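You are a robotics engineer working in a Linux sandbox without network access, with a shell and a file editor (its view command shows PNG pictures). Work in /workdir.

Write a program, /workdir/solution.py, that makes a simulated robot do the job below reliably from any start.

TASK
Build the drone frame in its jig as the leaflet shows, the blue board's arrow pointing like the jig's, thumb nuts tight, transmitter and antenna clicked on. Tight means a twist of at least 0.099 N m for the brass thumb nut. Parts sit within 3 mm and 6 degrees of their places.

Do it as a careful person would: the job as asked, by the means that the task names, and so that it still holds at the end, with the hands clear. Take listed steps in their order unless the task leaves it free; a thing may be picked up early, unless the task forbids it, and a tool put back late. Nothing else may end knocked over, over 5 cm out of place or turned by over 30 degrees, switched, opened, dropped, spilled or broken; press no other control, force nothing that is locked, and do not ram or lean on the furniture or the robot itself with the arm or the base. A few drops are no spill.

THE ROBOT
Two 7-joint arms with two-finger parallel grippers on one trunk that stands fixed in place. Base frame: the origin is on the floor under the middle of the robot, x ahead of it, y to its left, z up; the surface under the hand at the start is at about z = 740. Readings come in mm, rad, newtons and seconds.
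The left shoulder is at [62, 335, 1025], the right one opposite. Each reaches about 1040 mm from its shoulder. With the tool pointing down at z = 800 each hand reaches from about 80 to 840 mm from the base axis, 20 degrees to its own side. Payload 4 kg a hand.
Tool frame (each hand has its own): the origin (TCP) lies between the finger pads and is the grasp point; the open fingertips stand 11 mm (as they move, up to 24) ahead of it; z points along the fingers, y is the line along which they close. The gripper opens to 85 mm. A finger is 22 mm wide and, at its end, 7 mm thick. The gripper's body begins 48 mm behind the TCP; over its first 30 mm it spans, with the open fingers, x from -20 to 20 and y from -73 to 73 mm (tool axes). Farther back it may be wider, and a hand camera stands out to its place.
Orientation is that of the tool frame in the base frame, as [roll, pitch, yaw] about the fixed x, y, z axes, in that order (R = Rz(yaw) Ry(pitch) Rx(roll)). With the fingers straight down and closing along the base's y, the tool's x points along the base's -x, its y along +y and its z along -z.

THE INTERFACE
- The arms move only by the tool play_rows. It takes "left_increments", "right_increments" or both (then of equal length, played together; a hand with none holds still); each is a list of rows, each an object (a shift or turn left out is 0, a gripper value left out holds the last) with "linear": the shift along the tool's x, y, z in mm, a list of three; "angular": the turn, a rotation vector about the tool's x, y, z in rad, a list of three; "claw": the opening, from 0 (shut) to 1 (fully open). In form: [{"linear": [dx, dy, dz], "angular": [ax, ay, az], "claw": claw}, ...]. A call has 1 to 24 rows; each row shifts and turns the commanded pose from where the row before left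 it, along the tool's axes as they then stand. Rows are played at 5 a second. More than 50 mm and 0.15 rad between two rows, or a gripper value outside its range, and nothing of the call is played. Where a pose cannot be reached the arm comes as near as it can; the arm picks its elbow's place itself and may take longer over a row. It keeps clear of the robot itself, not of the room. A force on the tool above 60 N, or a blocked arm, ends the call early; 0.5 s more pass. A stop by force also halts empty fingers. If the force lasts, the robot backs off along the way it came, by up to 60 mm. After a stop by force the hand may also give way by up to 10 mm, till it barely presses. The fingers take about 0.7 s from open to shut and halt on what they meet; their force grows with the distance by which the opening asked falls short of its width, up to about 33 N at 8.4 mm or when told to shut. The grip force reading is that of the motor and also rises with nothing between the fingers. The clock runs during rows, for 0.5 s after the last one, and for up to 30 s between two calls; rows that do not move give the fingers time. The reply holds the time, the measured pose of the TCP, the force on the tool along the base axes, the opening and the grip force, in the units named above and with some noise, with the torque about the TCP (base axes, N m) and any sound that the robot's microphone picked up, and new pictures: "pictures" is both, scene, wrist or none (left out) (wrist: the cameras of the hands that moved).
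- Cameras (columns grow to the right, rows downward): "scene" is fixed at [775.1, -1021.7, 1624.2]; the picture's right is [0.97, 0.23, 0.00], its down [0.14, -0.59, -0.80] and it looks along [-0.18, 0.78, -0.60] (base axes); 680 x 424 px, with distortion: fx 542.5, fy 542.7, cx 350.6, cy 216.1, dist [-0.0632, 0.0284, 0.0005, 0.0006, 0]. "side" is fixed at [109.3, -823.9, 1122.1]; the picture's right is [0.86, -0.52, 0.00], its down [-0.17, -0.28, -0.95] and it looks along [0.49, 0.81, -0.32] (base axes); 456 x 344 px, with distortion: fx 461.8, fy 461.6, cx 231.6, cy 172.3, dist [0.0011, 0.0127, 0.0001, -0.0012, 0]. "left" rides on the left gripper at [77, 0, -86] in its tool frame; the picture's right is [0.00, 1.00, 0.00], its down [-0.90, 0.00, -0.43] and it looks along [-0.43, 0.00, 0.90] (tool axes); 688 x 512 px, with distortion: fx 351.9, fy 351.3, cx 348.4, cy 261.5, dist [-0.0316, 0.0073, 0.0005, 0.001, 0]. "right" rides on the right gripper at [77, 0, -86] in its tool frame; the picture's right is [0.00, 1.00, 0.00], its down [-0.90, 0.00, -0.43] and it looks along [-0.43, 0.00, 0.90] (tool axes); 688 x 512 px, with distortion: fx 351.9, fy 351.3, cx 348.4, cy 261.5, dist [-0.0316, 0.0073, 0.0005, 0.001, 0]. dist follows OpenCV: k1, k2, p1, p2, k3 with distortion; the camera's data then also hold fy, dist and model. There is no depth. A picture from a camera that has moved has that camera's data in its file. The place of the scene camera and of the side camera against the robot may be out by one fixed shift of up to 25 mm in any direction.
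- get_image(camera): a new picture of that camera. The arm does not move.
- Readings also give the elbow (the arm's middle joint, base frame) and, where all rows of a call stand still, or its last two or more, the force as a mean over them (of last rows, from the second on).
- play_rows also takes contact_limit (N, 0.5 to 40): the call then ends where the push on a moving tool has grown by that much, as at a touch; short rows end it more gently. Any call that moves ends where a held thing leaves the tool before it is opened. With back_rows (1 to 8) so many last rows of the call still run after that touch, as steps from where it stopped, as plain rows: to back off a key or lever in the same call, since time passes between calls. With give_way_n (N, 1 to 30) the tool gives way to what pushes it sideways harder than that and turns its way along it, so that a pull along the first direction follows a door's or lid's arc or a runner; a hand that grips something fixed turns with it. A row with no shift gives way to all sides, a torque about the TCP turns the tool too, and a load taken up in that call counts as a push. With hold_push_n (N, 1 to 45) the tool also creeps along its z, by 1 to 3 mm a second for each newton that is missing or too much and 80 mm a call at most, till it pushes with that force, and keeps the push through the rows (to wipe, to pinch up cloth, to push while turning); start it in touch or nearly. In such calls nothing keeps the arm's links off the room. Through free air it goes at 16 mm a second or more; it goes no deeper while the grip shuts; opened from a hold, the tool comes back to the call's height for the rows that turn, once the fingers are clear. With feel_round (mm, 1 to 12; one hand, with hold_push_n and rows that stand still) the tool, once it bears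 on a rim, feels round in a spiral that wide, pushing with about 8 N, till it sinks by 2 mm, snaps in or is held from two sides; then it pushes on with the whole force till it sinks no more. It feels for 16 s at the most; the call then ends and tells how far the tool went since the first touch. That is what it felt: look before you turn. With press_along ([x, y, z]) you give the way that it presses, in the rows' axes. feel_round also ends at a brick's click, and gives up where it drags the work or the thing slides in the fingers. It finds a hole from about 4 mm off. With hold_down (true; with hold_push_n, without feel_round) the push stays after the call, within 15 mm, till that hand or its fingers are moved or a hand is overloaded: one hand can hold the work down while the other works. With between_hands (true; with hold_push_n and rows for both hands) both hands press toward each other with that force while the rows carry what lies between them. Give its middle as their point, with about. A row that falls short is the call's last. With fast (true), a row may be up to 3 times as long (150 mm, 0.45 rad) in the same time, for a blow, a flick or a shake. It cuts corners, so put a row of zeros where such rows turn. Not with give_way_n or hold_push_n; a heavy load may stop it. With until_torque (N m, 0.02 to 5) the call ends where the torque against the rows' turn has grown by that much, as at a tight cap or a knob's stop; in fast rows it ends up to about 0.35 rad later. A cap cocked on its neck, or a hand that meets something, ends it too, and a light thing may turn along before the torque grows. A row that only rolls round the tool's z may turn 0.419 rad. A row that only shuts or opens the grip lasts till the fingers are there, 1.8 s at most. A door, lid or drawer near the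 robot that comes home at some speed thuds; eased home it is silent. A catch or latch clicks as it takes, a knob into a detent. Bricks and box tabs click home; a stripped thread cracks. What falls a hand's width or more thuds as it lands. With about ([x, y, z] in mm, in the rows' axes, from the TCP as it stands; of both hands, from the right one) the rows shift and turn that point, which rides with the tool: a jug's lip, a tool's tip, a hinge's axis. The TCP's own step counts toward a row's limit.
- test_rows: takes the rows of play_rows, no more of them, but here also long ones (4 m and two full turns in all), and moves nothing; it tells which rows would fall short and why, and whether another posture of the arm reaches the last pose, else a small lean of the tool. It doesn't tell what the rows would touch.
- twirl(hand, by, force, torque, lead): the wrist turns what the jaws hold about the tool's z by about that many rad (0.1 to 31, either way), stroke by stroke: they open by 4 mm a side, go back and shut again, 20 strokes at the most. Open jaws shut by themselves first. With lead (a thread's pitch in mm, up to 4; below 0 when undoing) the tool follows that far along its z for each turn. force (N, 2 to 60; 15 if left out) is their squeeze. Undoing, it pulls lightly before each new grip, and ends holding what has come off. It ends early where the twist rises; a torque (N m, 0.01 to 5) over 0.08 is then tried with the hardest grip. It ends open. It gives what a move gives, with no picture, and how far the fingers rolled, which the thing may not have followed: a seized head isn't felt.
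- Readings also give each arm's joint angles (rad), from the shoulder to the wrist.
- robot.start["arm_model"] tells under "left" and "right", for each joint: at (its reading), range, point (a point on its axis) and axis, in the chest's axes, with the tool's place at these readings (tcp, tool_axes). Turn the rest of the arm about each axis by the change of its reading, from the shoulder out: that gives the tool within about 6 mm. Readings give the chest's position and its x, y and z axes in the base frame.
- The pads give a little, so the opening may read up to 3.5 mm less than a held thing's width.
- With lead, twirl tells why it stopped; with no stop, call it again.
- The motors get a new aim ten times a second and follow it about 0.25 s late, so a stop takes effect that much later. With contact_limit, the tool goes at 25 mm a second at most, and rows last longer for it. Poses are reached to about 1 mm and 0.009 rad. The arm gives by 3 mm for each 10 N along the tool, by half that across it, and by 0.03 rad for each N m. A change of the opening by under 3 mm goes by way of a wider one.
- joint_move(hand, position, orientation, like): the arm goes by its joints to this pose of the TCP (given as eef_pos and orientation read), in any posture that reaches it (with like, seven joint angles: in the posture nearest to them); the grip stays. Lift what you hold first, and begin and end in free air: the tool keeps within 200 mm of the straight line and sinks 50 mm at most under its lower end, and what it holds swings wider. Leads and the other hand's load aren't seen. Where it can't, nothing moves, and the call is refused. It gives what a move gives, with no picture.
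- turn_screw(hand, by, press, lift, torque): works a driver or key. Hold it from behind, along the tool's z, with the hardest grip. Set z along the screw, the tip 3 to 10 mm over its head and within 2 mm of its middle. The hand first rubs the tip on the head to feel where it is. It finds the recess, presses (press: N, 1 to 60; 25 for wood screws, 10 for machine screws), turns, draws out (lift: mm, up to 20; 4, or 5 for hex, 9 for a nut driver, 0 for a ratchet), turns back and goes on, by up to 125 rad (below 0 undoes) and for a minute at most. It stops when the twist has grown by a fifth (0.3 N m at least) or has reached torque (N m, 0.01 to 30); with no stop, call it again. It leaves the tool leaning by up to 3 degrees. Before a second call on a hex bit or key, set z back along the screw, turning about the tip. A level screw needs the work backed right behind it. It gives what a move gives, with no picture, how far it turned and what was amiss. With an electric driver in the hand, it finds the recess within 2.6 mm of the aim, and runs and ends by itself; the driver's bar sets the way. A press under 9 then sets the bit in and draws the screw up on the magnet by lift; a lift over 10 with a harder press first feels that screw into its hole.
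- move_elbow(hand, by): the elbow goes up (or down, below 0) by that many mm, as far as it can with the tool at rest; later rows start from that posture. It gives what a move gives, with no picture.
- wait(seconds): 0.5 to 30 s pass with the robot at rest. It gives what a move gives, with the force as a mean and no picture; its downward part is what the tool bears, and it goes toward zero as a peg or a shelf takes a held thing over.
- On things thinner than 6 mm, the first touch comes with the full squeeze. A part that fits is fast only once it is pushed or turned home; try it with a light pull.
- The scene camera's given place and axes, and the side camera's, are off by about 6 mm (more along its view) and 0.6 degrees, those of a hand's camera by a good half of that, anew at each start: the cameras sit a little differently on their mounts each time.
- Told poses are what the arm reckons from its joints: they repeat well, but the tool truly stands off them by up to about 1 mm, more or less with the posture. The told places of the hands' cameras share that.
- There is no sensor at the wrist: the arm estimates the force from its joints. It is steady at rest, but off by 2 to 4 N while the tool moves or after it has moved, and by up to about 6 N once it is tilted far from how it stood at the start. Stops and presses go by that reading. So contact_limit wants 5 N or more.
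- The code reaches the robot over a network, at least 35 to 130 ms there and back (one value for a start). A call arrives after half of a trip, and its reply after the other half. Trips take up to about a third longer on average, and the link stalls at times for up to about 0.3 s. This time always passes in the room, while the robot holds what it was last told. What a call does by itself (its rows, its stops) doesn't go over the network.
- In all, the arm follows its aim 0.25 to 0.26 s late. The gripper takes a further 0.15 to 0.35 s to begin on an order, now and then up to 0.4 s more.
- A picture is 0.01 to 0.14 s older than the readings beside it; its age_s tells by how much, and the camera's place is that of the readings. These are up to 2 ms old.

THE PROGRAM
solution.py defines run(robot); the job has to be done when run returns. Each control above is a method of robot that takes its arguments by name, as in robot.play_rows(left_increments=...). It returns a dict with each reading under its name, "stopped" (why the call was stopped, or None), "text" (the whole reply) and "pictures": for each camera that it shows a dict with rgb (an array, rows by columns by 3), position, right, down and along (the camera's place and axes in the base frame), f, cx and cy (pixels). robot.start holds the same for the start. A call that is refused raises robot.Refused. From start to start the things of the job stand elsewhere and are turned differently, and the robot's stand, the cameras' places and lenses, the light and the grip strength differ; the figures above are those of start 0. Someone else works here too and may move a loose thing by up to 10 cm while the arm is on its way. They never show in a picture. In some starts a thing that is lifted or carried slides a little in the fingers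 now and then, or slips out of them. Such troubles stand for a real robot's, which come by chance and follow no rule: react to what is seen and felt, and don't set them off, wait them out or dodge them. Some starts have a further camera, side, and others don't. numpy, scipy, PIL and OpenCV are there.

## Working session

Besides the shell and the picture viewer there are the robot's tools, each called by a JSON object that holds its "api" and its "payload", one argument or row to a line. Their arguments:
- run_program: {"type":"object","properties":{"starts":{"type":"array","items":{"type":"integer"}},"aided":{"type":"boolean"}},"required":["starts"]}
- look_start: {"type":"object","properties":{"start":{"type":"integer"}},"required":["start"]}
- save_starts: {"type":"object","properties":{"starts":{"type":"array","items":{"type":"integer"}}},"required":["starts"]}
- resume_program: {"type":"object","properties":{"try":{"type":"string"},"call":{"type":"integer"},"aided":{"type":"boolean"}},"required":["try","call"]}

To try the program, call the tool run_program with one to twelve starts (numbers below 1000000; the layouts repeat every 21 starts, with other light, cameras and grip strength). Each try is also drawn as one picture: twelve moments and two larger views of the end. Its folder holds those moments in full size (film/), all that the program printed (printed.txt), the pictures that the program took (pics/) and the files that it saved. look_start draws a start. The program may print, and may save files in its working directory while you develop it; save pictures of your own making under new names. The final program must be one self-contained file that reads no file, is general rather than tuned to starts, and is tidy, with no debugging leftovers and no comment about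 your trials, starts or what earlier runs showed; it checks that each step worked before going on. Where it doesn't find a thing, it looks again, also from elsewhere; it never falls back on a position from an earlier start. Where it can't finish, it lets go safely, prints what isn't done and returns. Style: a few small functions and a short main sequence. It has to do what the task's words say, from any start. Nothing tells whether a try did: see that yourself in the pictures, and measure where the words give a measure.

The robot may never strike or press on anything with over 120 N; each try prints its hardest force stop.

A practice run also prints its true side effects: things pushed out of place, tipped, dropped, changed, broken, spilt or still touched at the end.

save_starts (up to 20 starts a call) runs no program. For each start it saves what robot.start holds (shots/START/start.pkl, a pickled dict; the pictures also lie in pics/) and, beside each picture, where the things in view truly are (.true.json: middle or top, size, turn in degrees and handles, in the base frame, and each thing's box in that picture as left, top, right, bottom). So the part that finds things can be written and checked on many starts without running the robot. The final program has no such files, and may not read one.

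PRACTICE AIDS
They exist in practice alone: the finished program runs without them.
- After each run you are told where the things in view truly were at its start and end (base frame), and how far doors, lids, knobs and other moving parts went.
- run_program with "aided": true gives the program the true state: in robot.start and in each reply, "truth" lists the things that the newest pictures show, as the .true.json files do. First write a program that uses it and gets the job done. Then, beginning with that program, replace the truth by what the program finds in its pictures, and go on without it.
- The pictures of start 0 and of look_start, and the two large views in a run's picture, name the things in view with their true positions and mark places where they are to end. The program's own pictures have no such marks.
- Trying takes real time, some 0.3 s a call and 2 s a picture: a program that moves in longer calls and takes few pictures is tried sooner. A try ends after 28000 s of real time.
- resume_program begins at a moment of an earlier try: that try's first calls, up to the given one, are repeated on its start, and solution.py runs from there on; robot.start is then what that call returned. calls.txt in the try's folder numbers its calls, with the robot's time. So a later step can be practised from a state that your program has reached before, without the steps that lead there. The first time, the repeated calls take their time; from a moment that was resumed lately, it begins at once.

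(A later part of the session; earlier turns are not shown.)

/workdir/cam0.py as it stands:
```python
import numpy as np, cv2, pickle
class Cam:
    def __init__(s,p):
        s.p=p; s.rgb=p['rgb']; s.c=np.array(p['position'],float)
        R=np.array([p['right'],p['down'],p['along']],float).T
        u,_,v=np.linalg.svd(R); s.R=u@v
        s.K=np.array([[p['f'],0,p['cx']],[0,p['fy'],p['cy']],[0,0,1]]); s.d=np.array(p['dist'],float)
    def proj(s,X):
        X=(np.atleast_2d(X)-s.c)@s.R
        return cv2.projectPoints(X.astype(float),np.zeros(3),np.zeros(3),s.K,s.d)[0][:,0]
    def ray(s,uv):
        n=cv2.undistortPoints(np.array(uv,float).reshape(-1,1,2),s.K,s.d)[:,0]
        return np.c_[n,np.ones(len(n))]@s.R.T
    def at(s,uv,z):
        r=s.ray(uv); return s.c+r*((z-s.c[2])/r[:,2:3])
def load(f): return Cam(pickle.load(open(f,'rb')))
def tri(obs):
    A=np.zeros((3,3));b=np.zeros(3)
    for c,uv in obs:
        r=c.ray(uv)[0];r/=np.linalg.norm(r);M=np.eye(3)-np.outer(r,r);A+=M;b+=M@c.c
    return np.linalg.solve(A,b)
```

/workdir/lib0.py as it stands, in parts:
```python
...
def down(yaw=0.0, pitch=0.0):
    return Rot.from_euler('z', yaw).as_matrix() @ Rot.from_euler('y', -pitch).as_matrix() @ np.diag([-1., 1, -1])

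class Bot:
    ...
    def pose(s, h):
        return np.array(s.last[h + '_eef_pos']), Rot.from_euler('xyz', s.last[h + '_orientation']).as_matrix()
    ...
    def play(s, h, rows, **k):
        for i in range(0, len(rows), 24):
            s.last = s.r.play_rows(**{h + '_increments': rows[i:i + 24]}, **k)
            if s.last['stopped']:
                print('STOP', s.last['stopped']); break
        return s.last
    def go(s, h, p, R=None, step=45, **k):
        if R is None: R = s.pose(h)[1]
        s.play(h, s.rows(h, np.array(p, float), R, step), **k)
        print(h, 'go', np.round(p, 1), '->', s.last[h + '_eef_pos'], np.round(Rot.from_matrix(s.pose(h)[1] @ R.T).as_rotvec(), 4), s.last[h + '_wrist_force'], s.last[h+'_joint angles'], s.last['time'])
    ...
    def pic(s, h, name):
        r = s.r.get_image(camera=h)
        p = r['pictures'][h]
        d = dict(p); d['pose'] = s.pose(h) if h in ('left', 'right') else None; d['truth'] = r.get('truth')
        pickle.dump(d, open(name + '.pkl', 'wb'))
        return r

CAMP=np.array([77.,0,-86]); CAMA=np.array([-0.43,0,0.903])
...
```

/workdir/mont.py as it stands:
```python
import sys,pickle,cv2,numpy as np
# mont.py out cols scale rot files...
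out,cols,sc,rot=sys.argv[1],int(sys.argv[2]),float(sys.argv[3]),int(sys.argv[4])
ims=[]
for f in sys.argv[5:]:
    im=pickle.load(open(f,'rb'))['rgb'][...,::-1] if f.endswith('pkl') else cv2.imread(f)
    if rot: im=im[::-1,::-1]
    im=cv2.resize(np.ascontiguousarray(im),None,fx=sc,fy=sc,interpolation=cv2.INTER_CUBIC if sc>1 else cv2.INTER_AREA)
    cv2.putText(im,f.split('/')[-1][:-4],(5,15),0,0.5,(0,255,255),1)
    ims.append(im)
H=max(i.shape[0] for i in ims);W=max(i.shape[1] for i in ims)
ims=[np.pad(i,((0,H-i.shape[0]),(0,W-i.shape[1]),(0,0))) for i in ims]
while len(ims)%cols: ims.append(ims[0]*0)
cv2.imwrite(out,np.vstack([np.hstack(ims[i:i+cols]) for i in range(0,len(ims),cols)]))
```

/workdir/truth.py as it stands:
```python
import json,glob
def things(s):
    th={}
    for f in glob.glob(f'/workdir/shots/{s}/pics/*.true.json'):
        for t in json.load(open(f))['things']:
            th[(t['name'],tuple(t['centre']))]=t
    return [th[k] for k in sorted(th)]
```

{"api": "run_program", "payload": {
  "starts": [2],
  "aided": true
}}

```text
start 2: the program ran to its end; ended at 80 s after 74 calls; force stops 0; side effects: none; picture: runs/005_start2/film.png
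truly, at the start (base frame, mm): bottom plate middle [452.0, 236.0, 770.0], turned 2.0 degrees; middle plate middle [677.0, 335.0, 764.0], turned -163.0 degrees; top plate middle [722.0, 372.0, 754.0], turned -91.0 degrees; orange motor arm middle [606.0, -321.0, 757.0], turned -180.0 degrees; orange motor arm middle [463.0, 103.0, 757.0], turned 90.0 degrees; silver motor arm middle [611.0, -120.0, 757.0], turned -94.0 degrees; silver motor arm middle [788.0, -167.0, 757.0], turned -6.0 degrees; purple spacer middle [525.0, -270.0, 755.0], turned 9.0 degrees; purple spacer middle [616.0, -233.0, 763.0], turned -147.0 degrees; purple spacer middle [336.0, -163.0, 755.0], turned 170.0 degrees; purple spacer middle [669.0, -56.0, 755.0], turned 61.0 degrees; red speed controller middle [460.0, 493.0, 754.0], turned -89.0 degrees; blue flight controller middle [722.0, 474.0, 744.0], turned -157.0 degrees; orange camera middle [371.0, 389.0, 750.0], turned 101.0 degrees; brass thumb nut middle [445.0, -27.0, 745.0], turned -102.0 degrees; brass thumb nut middle [421.0, -86.0, 745.0], turned 153.0 degrees
truly, at the end (base frame, mm): bottom plate middle [452.0, 236.0, 770.0], turned 2.0 degrees; middle plate middle [677.0, 335.0, 764.0], turned -163.0 degrees; top plate middle [722.0, 372.0, 754.0], turned -91.0 degrees; orange motor arm middle [606.0, -321.0, 757.0], turned -180.0 degrees; orange motor arm middle [463.0, 103.0, 757.0], turned 90.0 degrees; silver motor arm middle [611.0, -120.0, 757.0], turned -94.0 degrees; silver motor arm middle [788.0, -167.0, 757.0], turned -6.0 degrees; purple spacer middle [525.0, -270.0, 755.0], turned 9.0 degrees; purple spacer middle [616.0, -233.0, 763.0], turned -147.0 degrees; purple spacer middle [336.0, -163.0, 755.0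], turned 170.0 degrees; purple spacer middle [669.0, -56.0, 755.0], turned 61.0 degrees; red speed controller middle [460.0, 493.0, 754.0], turned -89.0 degrees; blue flight controller middle [722.0, 474.0, 744.0], turned -157.0 degrees; orange camera middle [371.0, 389.0, 750.0], turned 101.0 degrees; brass thumb nut middle [445.0, -27.0, 745.0], turned -102.0 degrees; brass thumb nut middle [421.0, -86.0, 745.0], turned 153.0 degrees
32.4
[0.2, 0, 0] [638.2, 89.4, 899.8] [3.136, 0.009, 3.138] [-0.7, -0.2, 1.1] 33.5
[-0.2, 0, 0] [638.1, 89.4, 899.7] [3.136, 0.009, 3.138] [-0.2, 0.2, 0.8] 34.5
[-0.2, 0, 0] [638.1, 89.4, 899.8] [3.136, 0.009, 3.138] [-0.7, -0.2, 1.3] 35.5
[0, 0.3, 0] [638.1, 89.4, 899.8] [3.136, 0.009, 3.14] [0.0, 0.3, 1.3] 36.5
[0, 0.3, 0] [638.1, 89.4, 899.8] [3.136, 0.009, 3.138] [0.1, 0.4, 1.0] 37.5
[0, -0.3, 0] [638.1, 89.4, 899.8] [3.136, 0.009, 3.138] [-0.2, 0.5, 1.1] 38.6
[0, 0, 0.3] [638.1, 89.4, 899.8] [3.136, 0.009, 3.138] [-0.4, 0.2, 1.0] 39.6
[0, 0, 0.3] [638.1, 89.5, 898.9] [3.136, 0.009, 3.138] [-1.8, 0.2, 1.3] 40.8
[0, 0, -0.3] [637.5, 89.2, 898.9] [3.138, 0.005, 3.14] [-1.5, -0.2, 2.0] 41.8
[0, 0, 10] [638.9, 88.9, 889.8] [3.14, 0.002, 3.14] [-1.9, -0.8, 3.4] 42.6
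[0, 0, 0] [638.7, 89.2, 889.6] [-3.141, 0.002, 3.14] [-1.3, 0.0, 2.5] 43.5
[0, 0, -10] [638.1, 89.2, 899.6] [3.136, 0.006, 3.14] [-1.0, -0.5, 1.8] 44.4
[0, 0, 0] [638.2, 89.2, 899.4] [3.136, 0.006, 3.14] [-0.9, -1.8, 1.4] 45.4
[30, 0, 0] [609.5, 90.4, 899.7] [3.139, 0.005, 3.138] [-0.3, -0.1, 0.3] 46.5
[0, 0, 0] [609.5, 90.6, 899.4] [3.139, 0.004, 3.14] [-0.4, -0.5, 2.2] 47.4
[0, 0, 0] [609.5, 90.5, 899.4] [3.139, 0.004, 3.14] [-0.4, -1.1, 2.3] 48.2
29.970022439956665
0.75 64.1 0.0 [609.5, 90.5, 899.4]
0.5 42.0 0.1 [609.5, 90.6, 899.4]
0.25 21.3 0.1 [609.5, 90.6, 899.4]
0.0 0.0 19.2 [609.5, 90.6, 899.4]
1.0 84.8 0.0 [609.5, 90.6, 899.4]
right go [641.1 100.  884.6] -> [633.4, 97.3, 887.2] [ 0.0016 -0.002  -0.0016] [-2.0, -0.6, 1.8] [0.635, 1.319, -0.222, 0.045, 0.22, 1.775, 2.494] 57.8
right go [677.4 100.  875.1] -> [633.4, 96.2, 886.5] [ 0.004  -0.295  -0.0043] [-2.4, 0.8, 1.8] [0.632, 1.325, -0.225, 0.037, 0.216, 1.782, 2.498] 60.3
right go [619.7  91.5 884.7] -> [620.2, 92.0, 885.6] [-0.0004 -0.0018  0.0043] [-2.4, -0.5, 1.2] [0.421, 1.002, -0.581, 0.902, 0.511, 1.15, 3.063] 63.7
right go [628.9 113.1 884.6] -> [623.4, 96.5, 884.4] [ 0.1368 -0.0593 -0.5054] [-1.7, 1.0, 2.8] [0.33, 1.372, -1.689, 0.737, 1.548, 1.651, 3.056] 67.1
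right go [619.7 108.5 884.7] -> [619.5, 108.1, 884.8] [0.0026 0.0017 0.0025] [-1.9, 0.9, 0.9] [0.632, 1.351, -1.496, 0.304, 1.634, 1.789, 1.445] 71.8
right go [627.6  86.9 884.6] -> [628.2, 87.0, 884.3] [-0.002  -0.0015 -0.0026] [-2.2, 0.9, 1.6] [0.513, 1.36, -1.627, 0.316, 1.559, 1.789, 0.703] 75.1
right go [618.3  91.1 884.6] -> [619.1, 91.0, 884.0] [-0.0018  0.0011 -0.0036] [0.2, 1.7, 0.6] [0.497, 1.358, -1.621, 0.377, 1.539, 1.791, -0.145] 78.3
54.519806146621704
```

```bash
cd /workdir; d=$(ls -d runs/* | tail -1); echo $d; python3 mont.py view/a.png 2 1.4 1 $d/leaf*.pkl;python3 mont.py view/b.png 3 0.9 0 $d/claw*.pkl $d/jig*.pkl
```

```text
runs/005_start2
```

View /workdir/view/a.png

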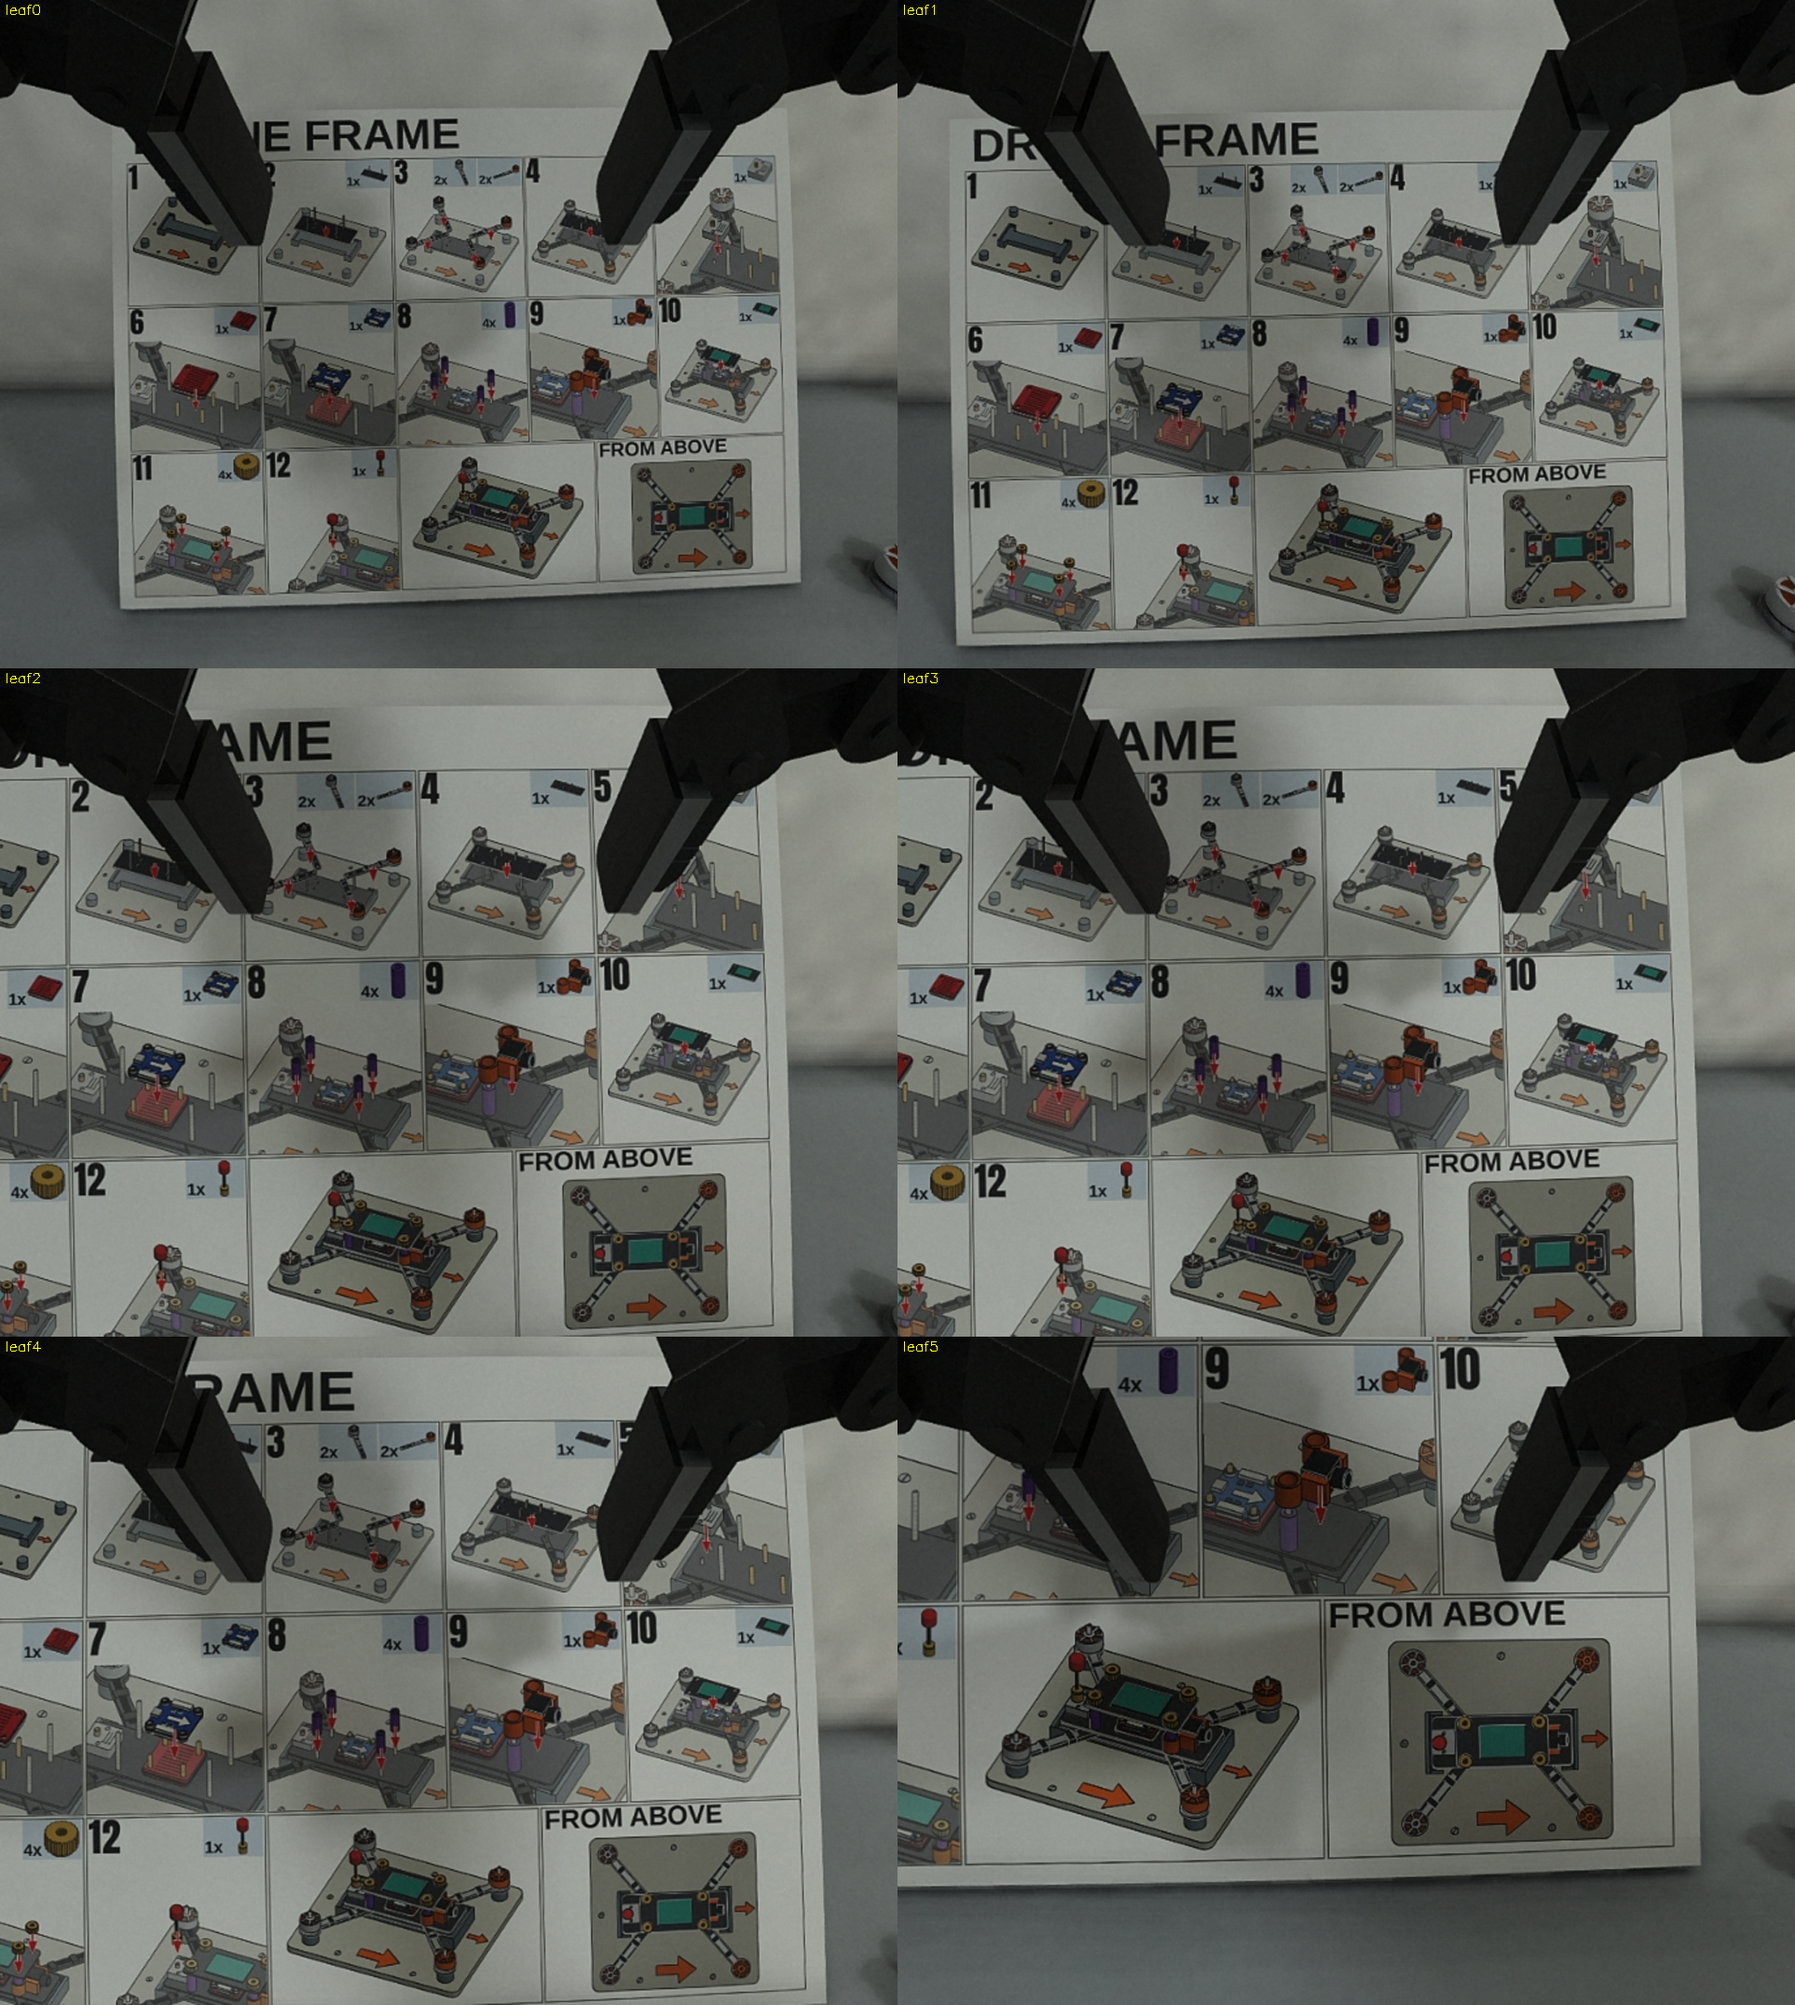

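View /workdir/view/b.png

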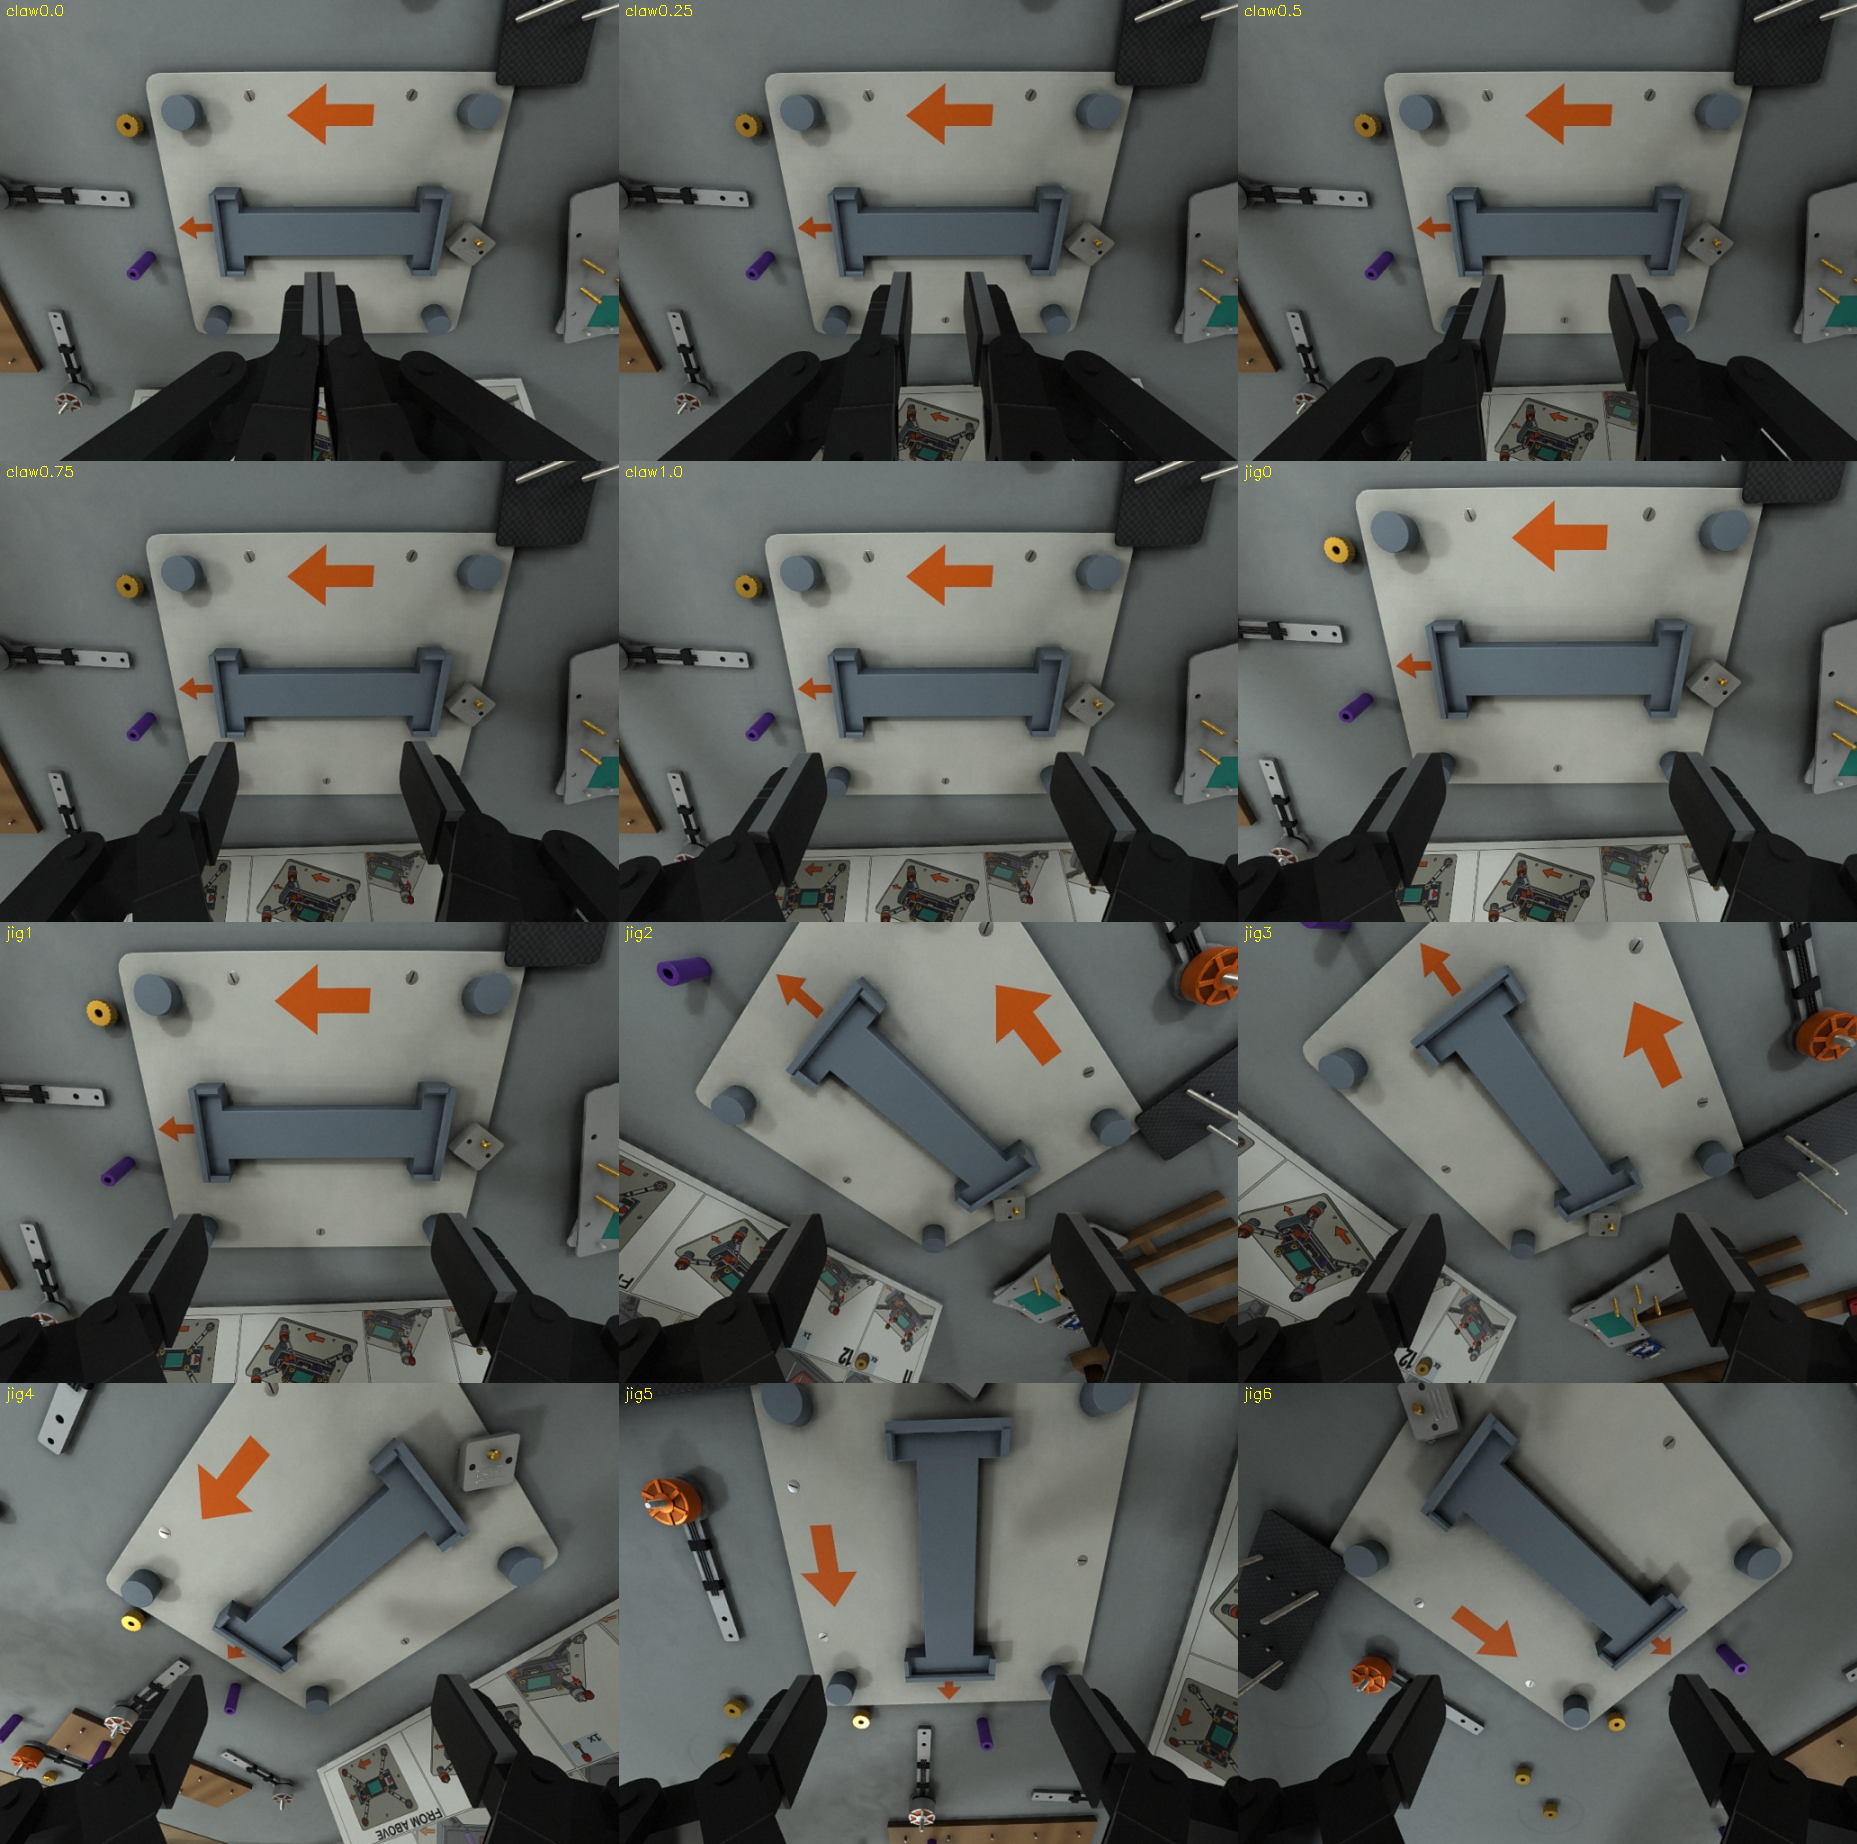

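```bash
cd /workdir; head -16 runs/005_start2/printed.txt; cat lib0.py > solution.py; cat >> solution.py <<'E'
import time
def run(robot):
    b = Bot(robot)
    h='left'
    log=[]
    P,R=b.pose(h)
    def send(poses,**k):
        nonlocal P,R
        rows=[]
        for p,r in poses:
            rows.append(dict(linear=(R.T@(p-P)).tolist(),angular=Rot.from_matrix(R.T@r).as_rotvec().tolist())); P,R=p,r
        t=b.last['time']
        b.play(h,rows,**k)
        p,r=b.pose(h)
        return np.round(p-P,2),np.round(1000*Rot.from_matrix(r@R.T).as_rotvec(),1),b.last[h+'_wrist_force'],round(b.last['time']-t,1)
    def line(p,r,n):
        rv=Rot.from_matrix(R.T@r).as_rotvec()
        return [(P+(np.array(p)-P)*i/n,R@Rot.from_rotvec(rv*i/n).as_matrix()) for i in range(1,n+1)]
    rng=np.random.default_rng(0)
    for k in range(8):
        p=np.array([600,80,880])+rng.uniform(-40,40,3); r=down(rng.uniform(0,1))
        print('move',send(line(p,r,12)))
        if k<2:
            for i in range(3): print(' still',send([(p,r)]*4))
        else:
            n=(16,16,10,10,22,22)[k-2]
            ps=[]
            for i in range(n):
                a=(1-i/n)
                s=(-1)**i
                ph=i*np.pi/2
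                ps.append((p+a*np.array([2.5*np.cos(ph),2.5*np.sin(ph),1*np.cos(ph)]),Rot.from_rotvec(a*0.012*np.array([np.sin(ph),-np.cos(ph),np.cos(ph)])).as_matrix()@r))
            print(' dither',n,send(ps+[(p,r)]))
            print(' still',send([(p,r)]))
    print(robot.test_rows(left_increments=[dict(linear=[-400,0,0])]))
E
```

```text
left go [ 450  480 1000] -> [450.5, 479.3, 1000.2] [-0.0006  0.     -0.0016] [2.6, -1.0, -1.2] [-1.068, 0.511, -1.072, 1.621, 0.464, 1.29, 3.06] 2.8
right go [ 640   90 1000] -> [640.3, 90.2, 1000.1] [ 0.0013  0.002  -0.0027] [-0.6, 1.3, 0.7] [0.653, 0.757, -0.318, 1.094, 0.787, 1.019, 1.969] 4.8
right go [ 917.4  147.  1003. ] -> [776.5, 118.1, 1001.1] [0.0054 0.002  0.0022] [1.1, 0.6, 1.6] [0.688, 1.243, -0.309, 0.04, 0.689, 1.375, 2.461] 7.3
right go [ 922.6  -23.  1003. ] -> [796.5, 95.2, 1001.1] [ 0.007  -0.001   0.0014] [-1.2, 1.7, -0.5] [0.644, 1.244, -0.3, 0.04, 0.661, 1.353, 2.499] 10.2
right go [882.2  19.5 932.2] -> [837.8, 56.7, 965.9] [ 0.0086 -0.005   0.0056] [-0.2, 1.0, 1.5] [0.567, 1.3, -0.276, 0.024, 0.6, 1.283, 2.566] 13.7
right go [877.  189.5 932.2] -> [838.5, 60.3, 964.5] [ 0.007  -0.014   0.0066] [-1.2, -0.6, 1.5] [0.572, 1.304, -0.269, 0.026, 0.606, 1.272, 2.557] 16.3
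right go [836.4 189.5 858.9] -> [837.3, 66.8, 957.6] [ 0.007  -0.015   0.0066] [0.1, 1.0, 0.6] [0.581, 1.316, -0.265, 0.019, 0.606, 1.267, 2.546] 18.7
right go [841.6  19.5 858.9] -> [841.6, 19.2, 858.8] [-0.0003 -0.      0.0034] [-0.4, -0.1, 1.7] [0.492, 1.189, -0.117, 0.618, 0.536, 0.841, 2.379] 21.6
16.72118306159973
right go [640  90 900] -> [638.8, 89.3, 900.0] [ 0.0056 -0.011  -0.0016] [-1.8, 1.6, -0.3] [0.623, 1.304, -0.223, 0.038, 0.225, 1.789, 2.508] 25.9
[638.8, 89.1, 899.7] [3.138, 0.009, 3.14] [-1.7, 0.8, 0.2]
[638.8, 89.1, 899.7] [3.138, 0.009, 3.14] [-1.5, 1.4, 0.5]
[638.8, 89.1, 899.7] [3.138, 0.009, 3.138] [-1.5, 1.4, 0.5]
[638.8, 89.1, 899.7] [3.138, 0.009, 3.14] [-1.5, 1.8, 0.5]
[0.2, 0, 0] [638.8, 89.1, 899.7] [3.138, 0.009, 3.14] [-1.7, 2.3, 0.8] 31.4
[0.2, 0, 0] [638.1, 89.3, 899.7] [3.138, 0.009, 3.138] [-0.8, 0.6, 0.8] 32.4
```

{"api": "run_program", "payload": {
  "starts": [2],
  "aided": true
}}

```text
start 2: the program ran to its end; ended at 62 s after 27 calls; force stops 0; side effects: none; picture: runs/006_start2/film.png
truly, at the start (base frame, mm): bottom plate middle [452.0, 236.0, 770.0], turned 2.0 degrees; middle plate middle [677.0, 335.0, 764.0], turned -163.0 degrees; top plate middle [722.0, 372.0, 754.0], turned -91.0 degrees; orange motor arm middle [606.0, -321.0, 757.0], turned -180.0 degrees; orange motor arm middle [463.0, 103.0, 757.0], turned 90.0 degrees; silver motor arm middle [611.0, -120.0, 757.0], turned -94.0 degrees; silver motor arm middle [788.0, -167.0, 757.0], turned -6.0 degrees; purple spacer middle [525.0, -270.0, 755.0], turned 9.0 degrees; purple spacer middle [616.0, -233.0, 763.0], turned -147.0 degrees; purple spacer middle [336.0, -163.0, 755.0], turned 170.0 degrees; purple spacer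 middle [669.0, -56.0, 755.0], turned 61.0 degrees; red speed controller middle [460.0, 493.0, 754.0], turned -89.0 degrees; blue flight controller middle [722.0, 474.0, 744.0], turned -157.0 degrees; orange camera middle [371.0, 389.0, 750.0], turned 101.0 degrees; brass thumb nut middle [445.0, -27.0, 745.0], turned -102.0 degrees; brass thumb nut middle [421.0, -86.0, 745.0], turned 153.0 degrees
truly, at the end (base frame, mm): bottom plate middle [452.0, 236.0, 770.0], turned 2.0 degrees; middle plate middle [677.0, 335.0, 764.0], turned -163.0 degrees; top plate middle [722.0, 372.0, 754.0], turned -91.0 degrees; orange motor arm middle [606.0, -321.0, 757.0], turned -180.0 degrees; orange motor arm middle [463.0, 103.0, 757.0], turned 90.0 degrees; silver motor arm middle [611.0, -120.0, 757.0], turned -94.0 degrees; silver motor arm middle [788.0, -167.0, 757.0], turned -6.0 degrees; purple spacer middle [525.0, -270.0, 755.0], turned 9.0 degrees; purple spacer middle [616.0, -233.0, 763.0], turned -147.0 degrees; purple spacer middle [336.0, -163.0, 755.0], turned 170.0 degrees; purple spacer middle [669.0, -56.0, 755.0], turned 61.0 degrees; red speed controller middle [460.0, 493.0, 754.0], turned -89.0 degrees; blue flight controller middle [722.0, 474.0, 744.0], turned -157.0 degrees; orange camera middle [371.0, 389.0, 750.0], turned 101.0 degrees; brass thumb nut middle [445.0, -27.0, 745.0], turned -102.0 degrees; brass thumb nut middle [421.0, -86.0, 745.0], turned 153.0 degrees
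l short': 'row 1 (row 1: joint 4 at its end (1 is at the shoulder); short by 252.0 mm and 0.0 rad; no clear posture reaches the last pose from here)', 'truth': [{'name': 'bottom plate', 'centre': [452.0, 236.0, 770.0], 'size': [160.0, 58.0, 50.0], 'yaw': 2.0, 'tilt': 3, 'foot_top_z': [740.0, 799.0]}, {'name': 'middle plate', 'centre': [677.0, 335.0, 764.0], 'size': [158.0, 56.0, 22.0], 'yaw': -163.0, 'tilt': 1, 'foot_top_z': [753.0, 776.0]}, {'name': 'top plate', 'centre': [722.0, 372.0, 754.0], 'size': [104.0, 56.0, 4.0], 'yaw': -91.0, 'tilt': 0, 'foot_top_z': [752.0, 756.0]}, {'name': 'orange motor arm', 'centre': [606.0, -321.0, 757.0], 'size': [123.0, 30.0, 35.0], 'yaw': -180.0, 'tilt': 0, 'foot_top_z': [740.0, 775.0]}, {'name': 'orange motor arm', 'centre': [463.0, 103.0, 757.0], 'size': [123.0, 30.0, 35.0], 'yaw': 90.0, 'tilt': 0, 'foot_top_z': [740.0, 775.0]}, {'name': 'silver motor arm', 'centre': [611.0, -120.0, 757.0], 'size': [123.0, 30.0, 35.0], 'yaw': -94.0, 'tilt': 0, 'foot_top_z': [740.0, 775.0]}, {'name': 'silver motor arm', 'centre': [788.0, -167.0, 757.0], 'size': [123.0, 30.0, 35.0], 'yaw': -6.0, 'tilt': 0, 'foot_top_z': [740.0, 775.0]}, {'name': 'purple spacer', 'centre': [525.0, -270.0, 755.0], 'size': [11.0, 11.0, 30.0], 'yaw': 9.0, 'tilt': 0, 'foot_top_z': [740.0, 770.0]}, {'name': 'purple spacer', 'centre': [616.0, -233.0, 763.0], 'size': [11.0, 11.0, 30.0], 'yaw': -147.0, 'tilt': 0, 'foot_top_z': [748.0, 778.0]}, {'name': 'purple spacer', 'centre': [336.0, -163.0, 755.0], 'size': [11.0, 11.0, 30.0], 'yaw': 170.0, 'tilt': 0, 'foot_top_z': [740.0, 770.0]}, {'name': 'purple spacer', 'centre': [669.0, -56.0, 755.0], 'size': [11.0, 11.0, 30.0], 'yaw': 61.0, 'tilt': 0, 'foot_top_z': [740.0, 770.0]}, {'name': 'red speed controller', 'centre': [460.0, 493.0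, 754.0], 'size': [42.0, 42.0, 7.0], 'yaw': -89.0, 'tilt': 0, 'foot_top_z': [750.0, 757.0]}, {'name': 'blue flight controller', 'centre': [722.0, 474.0, 744.0], 'size': [39.0, 39.0, 8.0], 'yaw': -157.0, 'tilt': 0, 'foot_top_z': [740.0, 748.0]}, {'name': 'orange camera', 'centre': [371.0, 389.0, 750.0], 'size': [42.0, 59.0, 20.0], 'yaw': 101.0, 'tilt': 0, 'foot_top_z': [740.0, 760.0]}, {'name': 'brass thumb nut', 'centre': [445.0, -27.0, 745.0], 'size': [16.0, 16.0, 11.0], 'yaw': -102.0, 'tilt': 0, 'foot_top_z': [740.0, 751.0]}, {'name': 'brass thumb nut', 'centre': [421.0, -86.0, 745.0], 'size': [16.0, 16.0, 11.0], 'yaw': 153.0, 'tilt': 0, 'foot_top_z': [740.0, 751.0]}], 'pictures': {}}
```

```bash
cd /workdir; cut -c1-330 runs/006_start2/printed.txt
```

```text
move (array([ 0.14,  0.02, -0.48]), array([3.5, 4.1, 1.1]), [0.4, -0.7, -1.8], 3.0)
 still (array([-0.06,  0.02, -0.48]), array([1.6, 2. , 1.1]), [0.4, -0.2, -1.9], 1.5)
 still (array([-0.06,  0.02, -0.48]), array([1.6, 2. , 1.1]), [0.4, -0.4, -1.8], 1.4)
 still (array([-0.06,  0.02, -0.48]), array([1.6, 2. , 1.1]), [0.3, -0.4, -1.7], 1.5)
move (array([-0.36,  0.28, -0.03]), array([0.3, 0.3, 0.1]), [0.7, -0.6, -1.3], 3.1)
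 still (array([-0.36,  0.08, -0.03]), array([0.3, 0.3, 0.1]), [0.5, -0.7, -1.9], 1.5)
 still (array([-0.36,  0.08,  0.07]), array([0.3, 0.3, 0.1]), [0.6, -1.2, -1.9], 1.4)
 still (array([-0.36,  0.08,  0.07]), array([0.3, 0.3, 0.1]), [0.7, -1.4, -2.0], 1.4)
move (array([-0.79, -0.31,  0.43]), array([-3.6,  2. , -3.1]), [0.9, -1.4, 0.4], 3.0)
 dither 16 (array([-0.79, -0.01,  0.43]), array([-1.6, -0. ,  2.9]), [1.7, -1.1, 0.0], 4.1)
 still (array([-0.79, -0.01,  0.23]), array([-1.6, -0. ,  0.9]), [1.3, -1.1, 0.1], 0.8)
move (array([-0.19,  0.31,  0.33]), array([-3.9,  1.3, -1.1]), [2.4, 1.4, -2.5], 3.0)
 dither 16 (array([0.11, 0.41, 0.23]), array([-3.4, -1.6,  0.9]), [0.6, -0.4, -1.2], 4.0)
 still (array([0.21, 0.41, 0.33]), array([-3.4, -1.6,  0.9]), [0.9, -0.2, -1.4], 0.9)
move (array([ 0.35,  0.48, -0.28]), array([-0.4, -0.2,  0.9]), [-0.2, -0.8, 0.3], 3.0)
 dither 10 (array([ 0.45,  0.78, -0.38]), array([ 1.8, -2.5,  0.9]), [1.0, -1.7, -2.8], 2.8)
 still (array([ 0.45,  0.68, -0.38]), array([ 1.8, -2.5,  0.9]), [0.8, -1.4, -3.0], 0.8)
move (array([-0.47,  0.26,  0.25]), array([ 4.3, -3. , -3.6]), [1.5, -0.9, -1.6], 3.0)
 dither 10 (array([-0.07,  0.66, -0.35]), array([ 0.7, -2. ,  2.4]), [1.2, -0.6, -2.0], 2.8)
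 still (array([-0.07,  0.76, -0.35]), array([ 0.7, -2. ,  2.4]), [1.3, -0.4, -2.1], 0.9)
move (array([0.27, 0.41, 0.32]), array([-2.5, -0.2, -1.2]), [-0.1, -0.4, -1.7], 3.1)
 dither 22 (array([-0.13,  0.31,  0.42]), array([-4.5, -1.3,  1.8]), [1.5, -0.3, -1.1], 5.3)
 still (array([-0.23,  0.31,  0.42]), array([-4.5, -1.3,  1.8]), [1.3, 0.1, -1.4], 0.9)
move (array([ 0.06,  0.56, -0.58]), array([ 1.7, -2.6, -5.3]), [1.2, -1.3, -1.4], 3.0)
 dither 22 (array([-0.04,  0.26, -0.28]), array([ 3.3,  1.4, -1.3]), [0.6, 0.3, -2.8], 5.2)
 still (array([ 0.06,  0.26, -0.08]), array([ 3.3,  1.4, -1.3]), [0.6, 0.6, -2.7], 0.8)
{'stopped': None, 'text': 'left hand would fall short: row 1 (row 1: joint 4 at its end (1 is at the shoulder); short by 252.0 mm and 0.0 rad; no clear posture reaches the last pose from here)', 'left hand would fall short': 'row 1 (row 1: joint 4 at its end (1 is at the shoulder); short by 252.0 mm and 0.0 rad; no clear posture
```

```bash
cd /workdir; python3 - <<'E'
from truth import things
from cam0 import *
for t in things(6): print(t['name'],t['centre'],t['yaw'])
d=pickle.load(open('shots/6/start.pkl','rb'))['pictures']
l=Cam(d['left']); r=Cam(d['right'])
print(l.at([(1105-688,1284-900),(778-688,1272-900),(830-688,1195-900)],748))
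d=pickle.load(open('shots/2/start.pkl','rb'))['pictures']
l=Cam(d['left']); r=Cam(d['right'])
print(r.at([(179,1214-900)],748), l.at([(1041-688,1203-900)],757))
E
cat >> lib0.py <<'E'

def jview(b,h,target,yaw,pitch,dist,name,aim=0.2):
    R=down(yaw,pitch)
    a=Rot.from_euler('y',aim).as_matrix()@CAMA
    p=np.array(target,float)-R@(CAMP+a*dist)
    if p[2]<830: p=p-R@a*(830-p[2])/-(R@a)[2]
    try:
        p0,R0=b.pose(h)
        if p0[2]<880: b.play(h,b.rows(h,np.r_[p0[:2],890],R0))
        b.last=b.r.joint_move(hand=h,position=[p[0],p[1],max(p[2],890)],orientation=Rot.from_matrix(R).as_euler('xyz').tolist())
    except b.r.Refused as e:
        print(name,'refused',e); return
    b.play(h,b.rows(h,p,R)+[{},{},{}])
    print(name,b.last['time'],b.last[h+'_joint angles'])
    return b.pic(h,name)
E
cat lib0.py > solution.py; cat >> solution.py <<'E'
def run(robot):
    b = Bot(robot)
    T={t['name']:t['centre'] for t in robot.start['truth']}
    b.go('right',[400,-450,1050],down())
    if abs(T['bottom plate'][0]-452)<3:
        L=dict(camera=T['orange camera'],bottom=T['bottom plate'],oarm=[463,103,750],nut=[445,-27,745],blue=T['blue flight controller'],vtx=[652,213,755])
        Rr=dict(ant=[670,-375,770],sarm=[611,-120,750],spacer=[525,-270,755])
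    else:
        L=dict(middle=T['middle plate'],top=T['top plate'],red=T['red speed controller'],bottom=T['bottom plate'],jig=[600,-40,765])
        Rr={}
    for h,D in (('left',L),('right',Rr)):
        for k,c in D.items():
            for i,(yaw,pitch) in enumerate([(0.5,-0.2),(1.6,0.2),(3.14,0.0),(-1.6,0.4),(-0.5,0.6)]):
                jview(b,h,c,yaw,pitch,130,f'{k}{i}')
        b.last=robot.joint_move(hand='left',position=[400,500,1050],orientation=[3.14,0,2])
E
```

```text
blue flight controller [740.0, 338.0, 744.0] -78.0
bottom plate [426.0, 128.0, 771.0] -95.0
brass thumb nut [513.0, -398.0, 753.0] 76.0
brass thumb nut [724.0, -519.0, 745.0] -37.0
middle plate [546.0, 167.0, 763.0] 102.0
orange camera [959.0, 233.0, 750.0] -35.0
orange motor arm [400.0, -153.0, 757.0] 26.0
orange motor arm [688.0, -262.0, 757.0] -111.0
purple spacer [491.0, -145.0, 755.0] -150.0
purple spacer [515.0, -294.0, 755.0] -101.0
purple spacer [631.0, -171.0, 764.0] -14.0
purple spacer [795.0, -367.0, 755.0] 16.0
red speed controller [548.0, 313.0, 754.0] -91.0
silver motor arm [430.0, -64.0, 757.0] -9.0
silver motor arm [765.0, -252.0, 757.0] 93.0
top plate [672.0, 145.0, 754.0] -90.0
[[ 775.14499348  257.25842704  748.        ]
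 [ 757.98641315 -161.60033909  748.        ]
 [ 642.97980971  -63.60119522  748.        ]]
[[ 654.87500585 -374.27840246  748.        ]] [[646.1842426 216.2785532 757.       ]]
```

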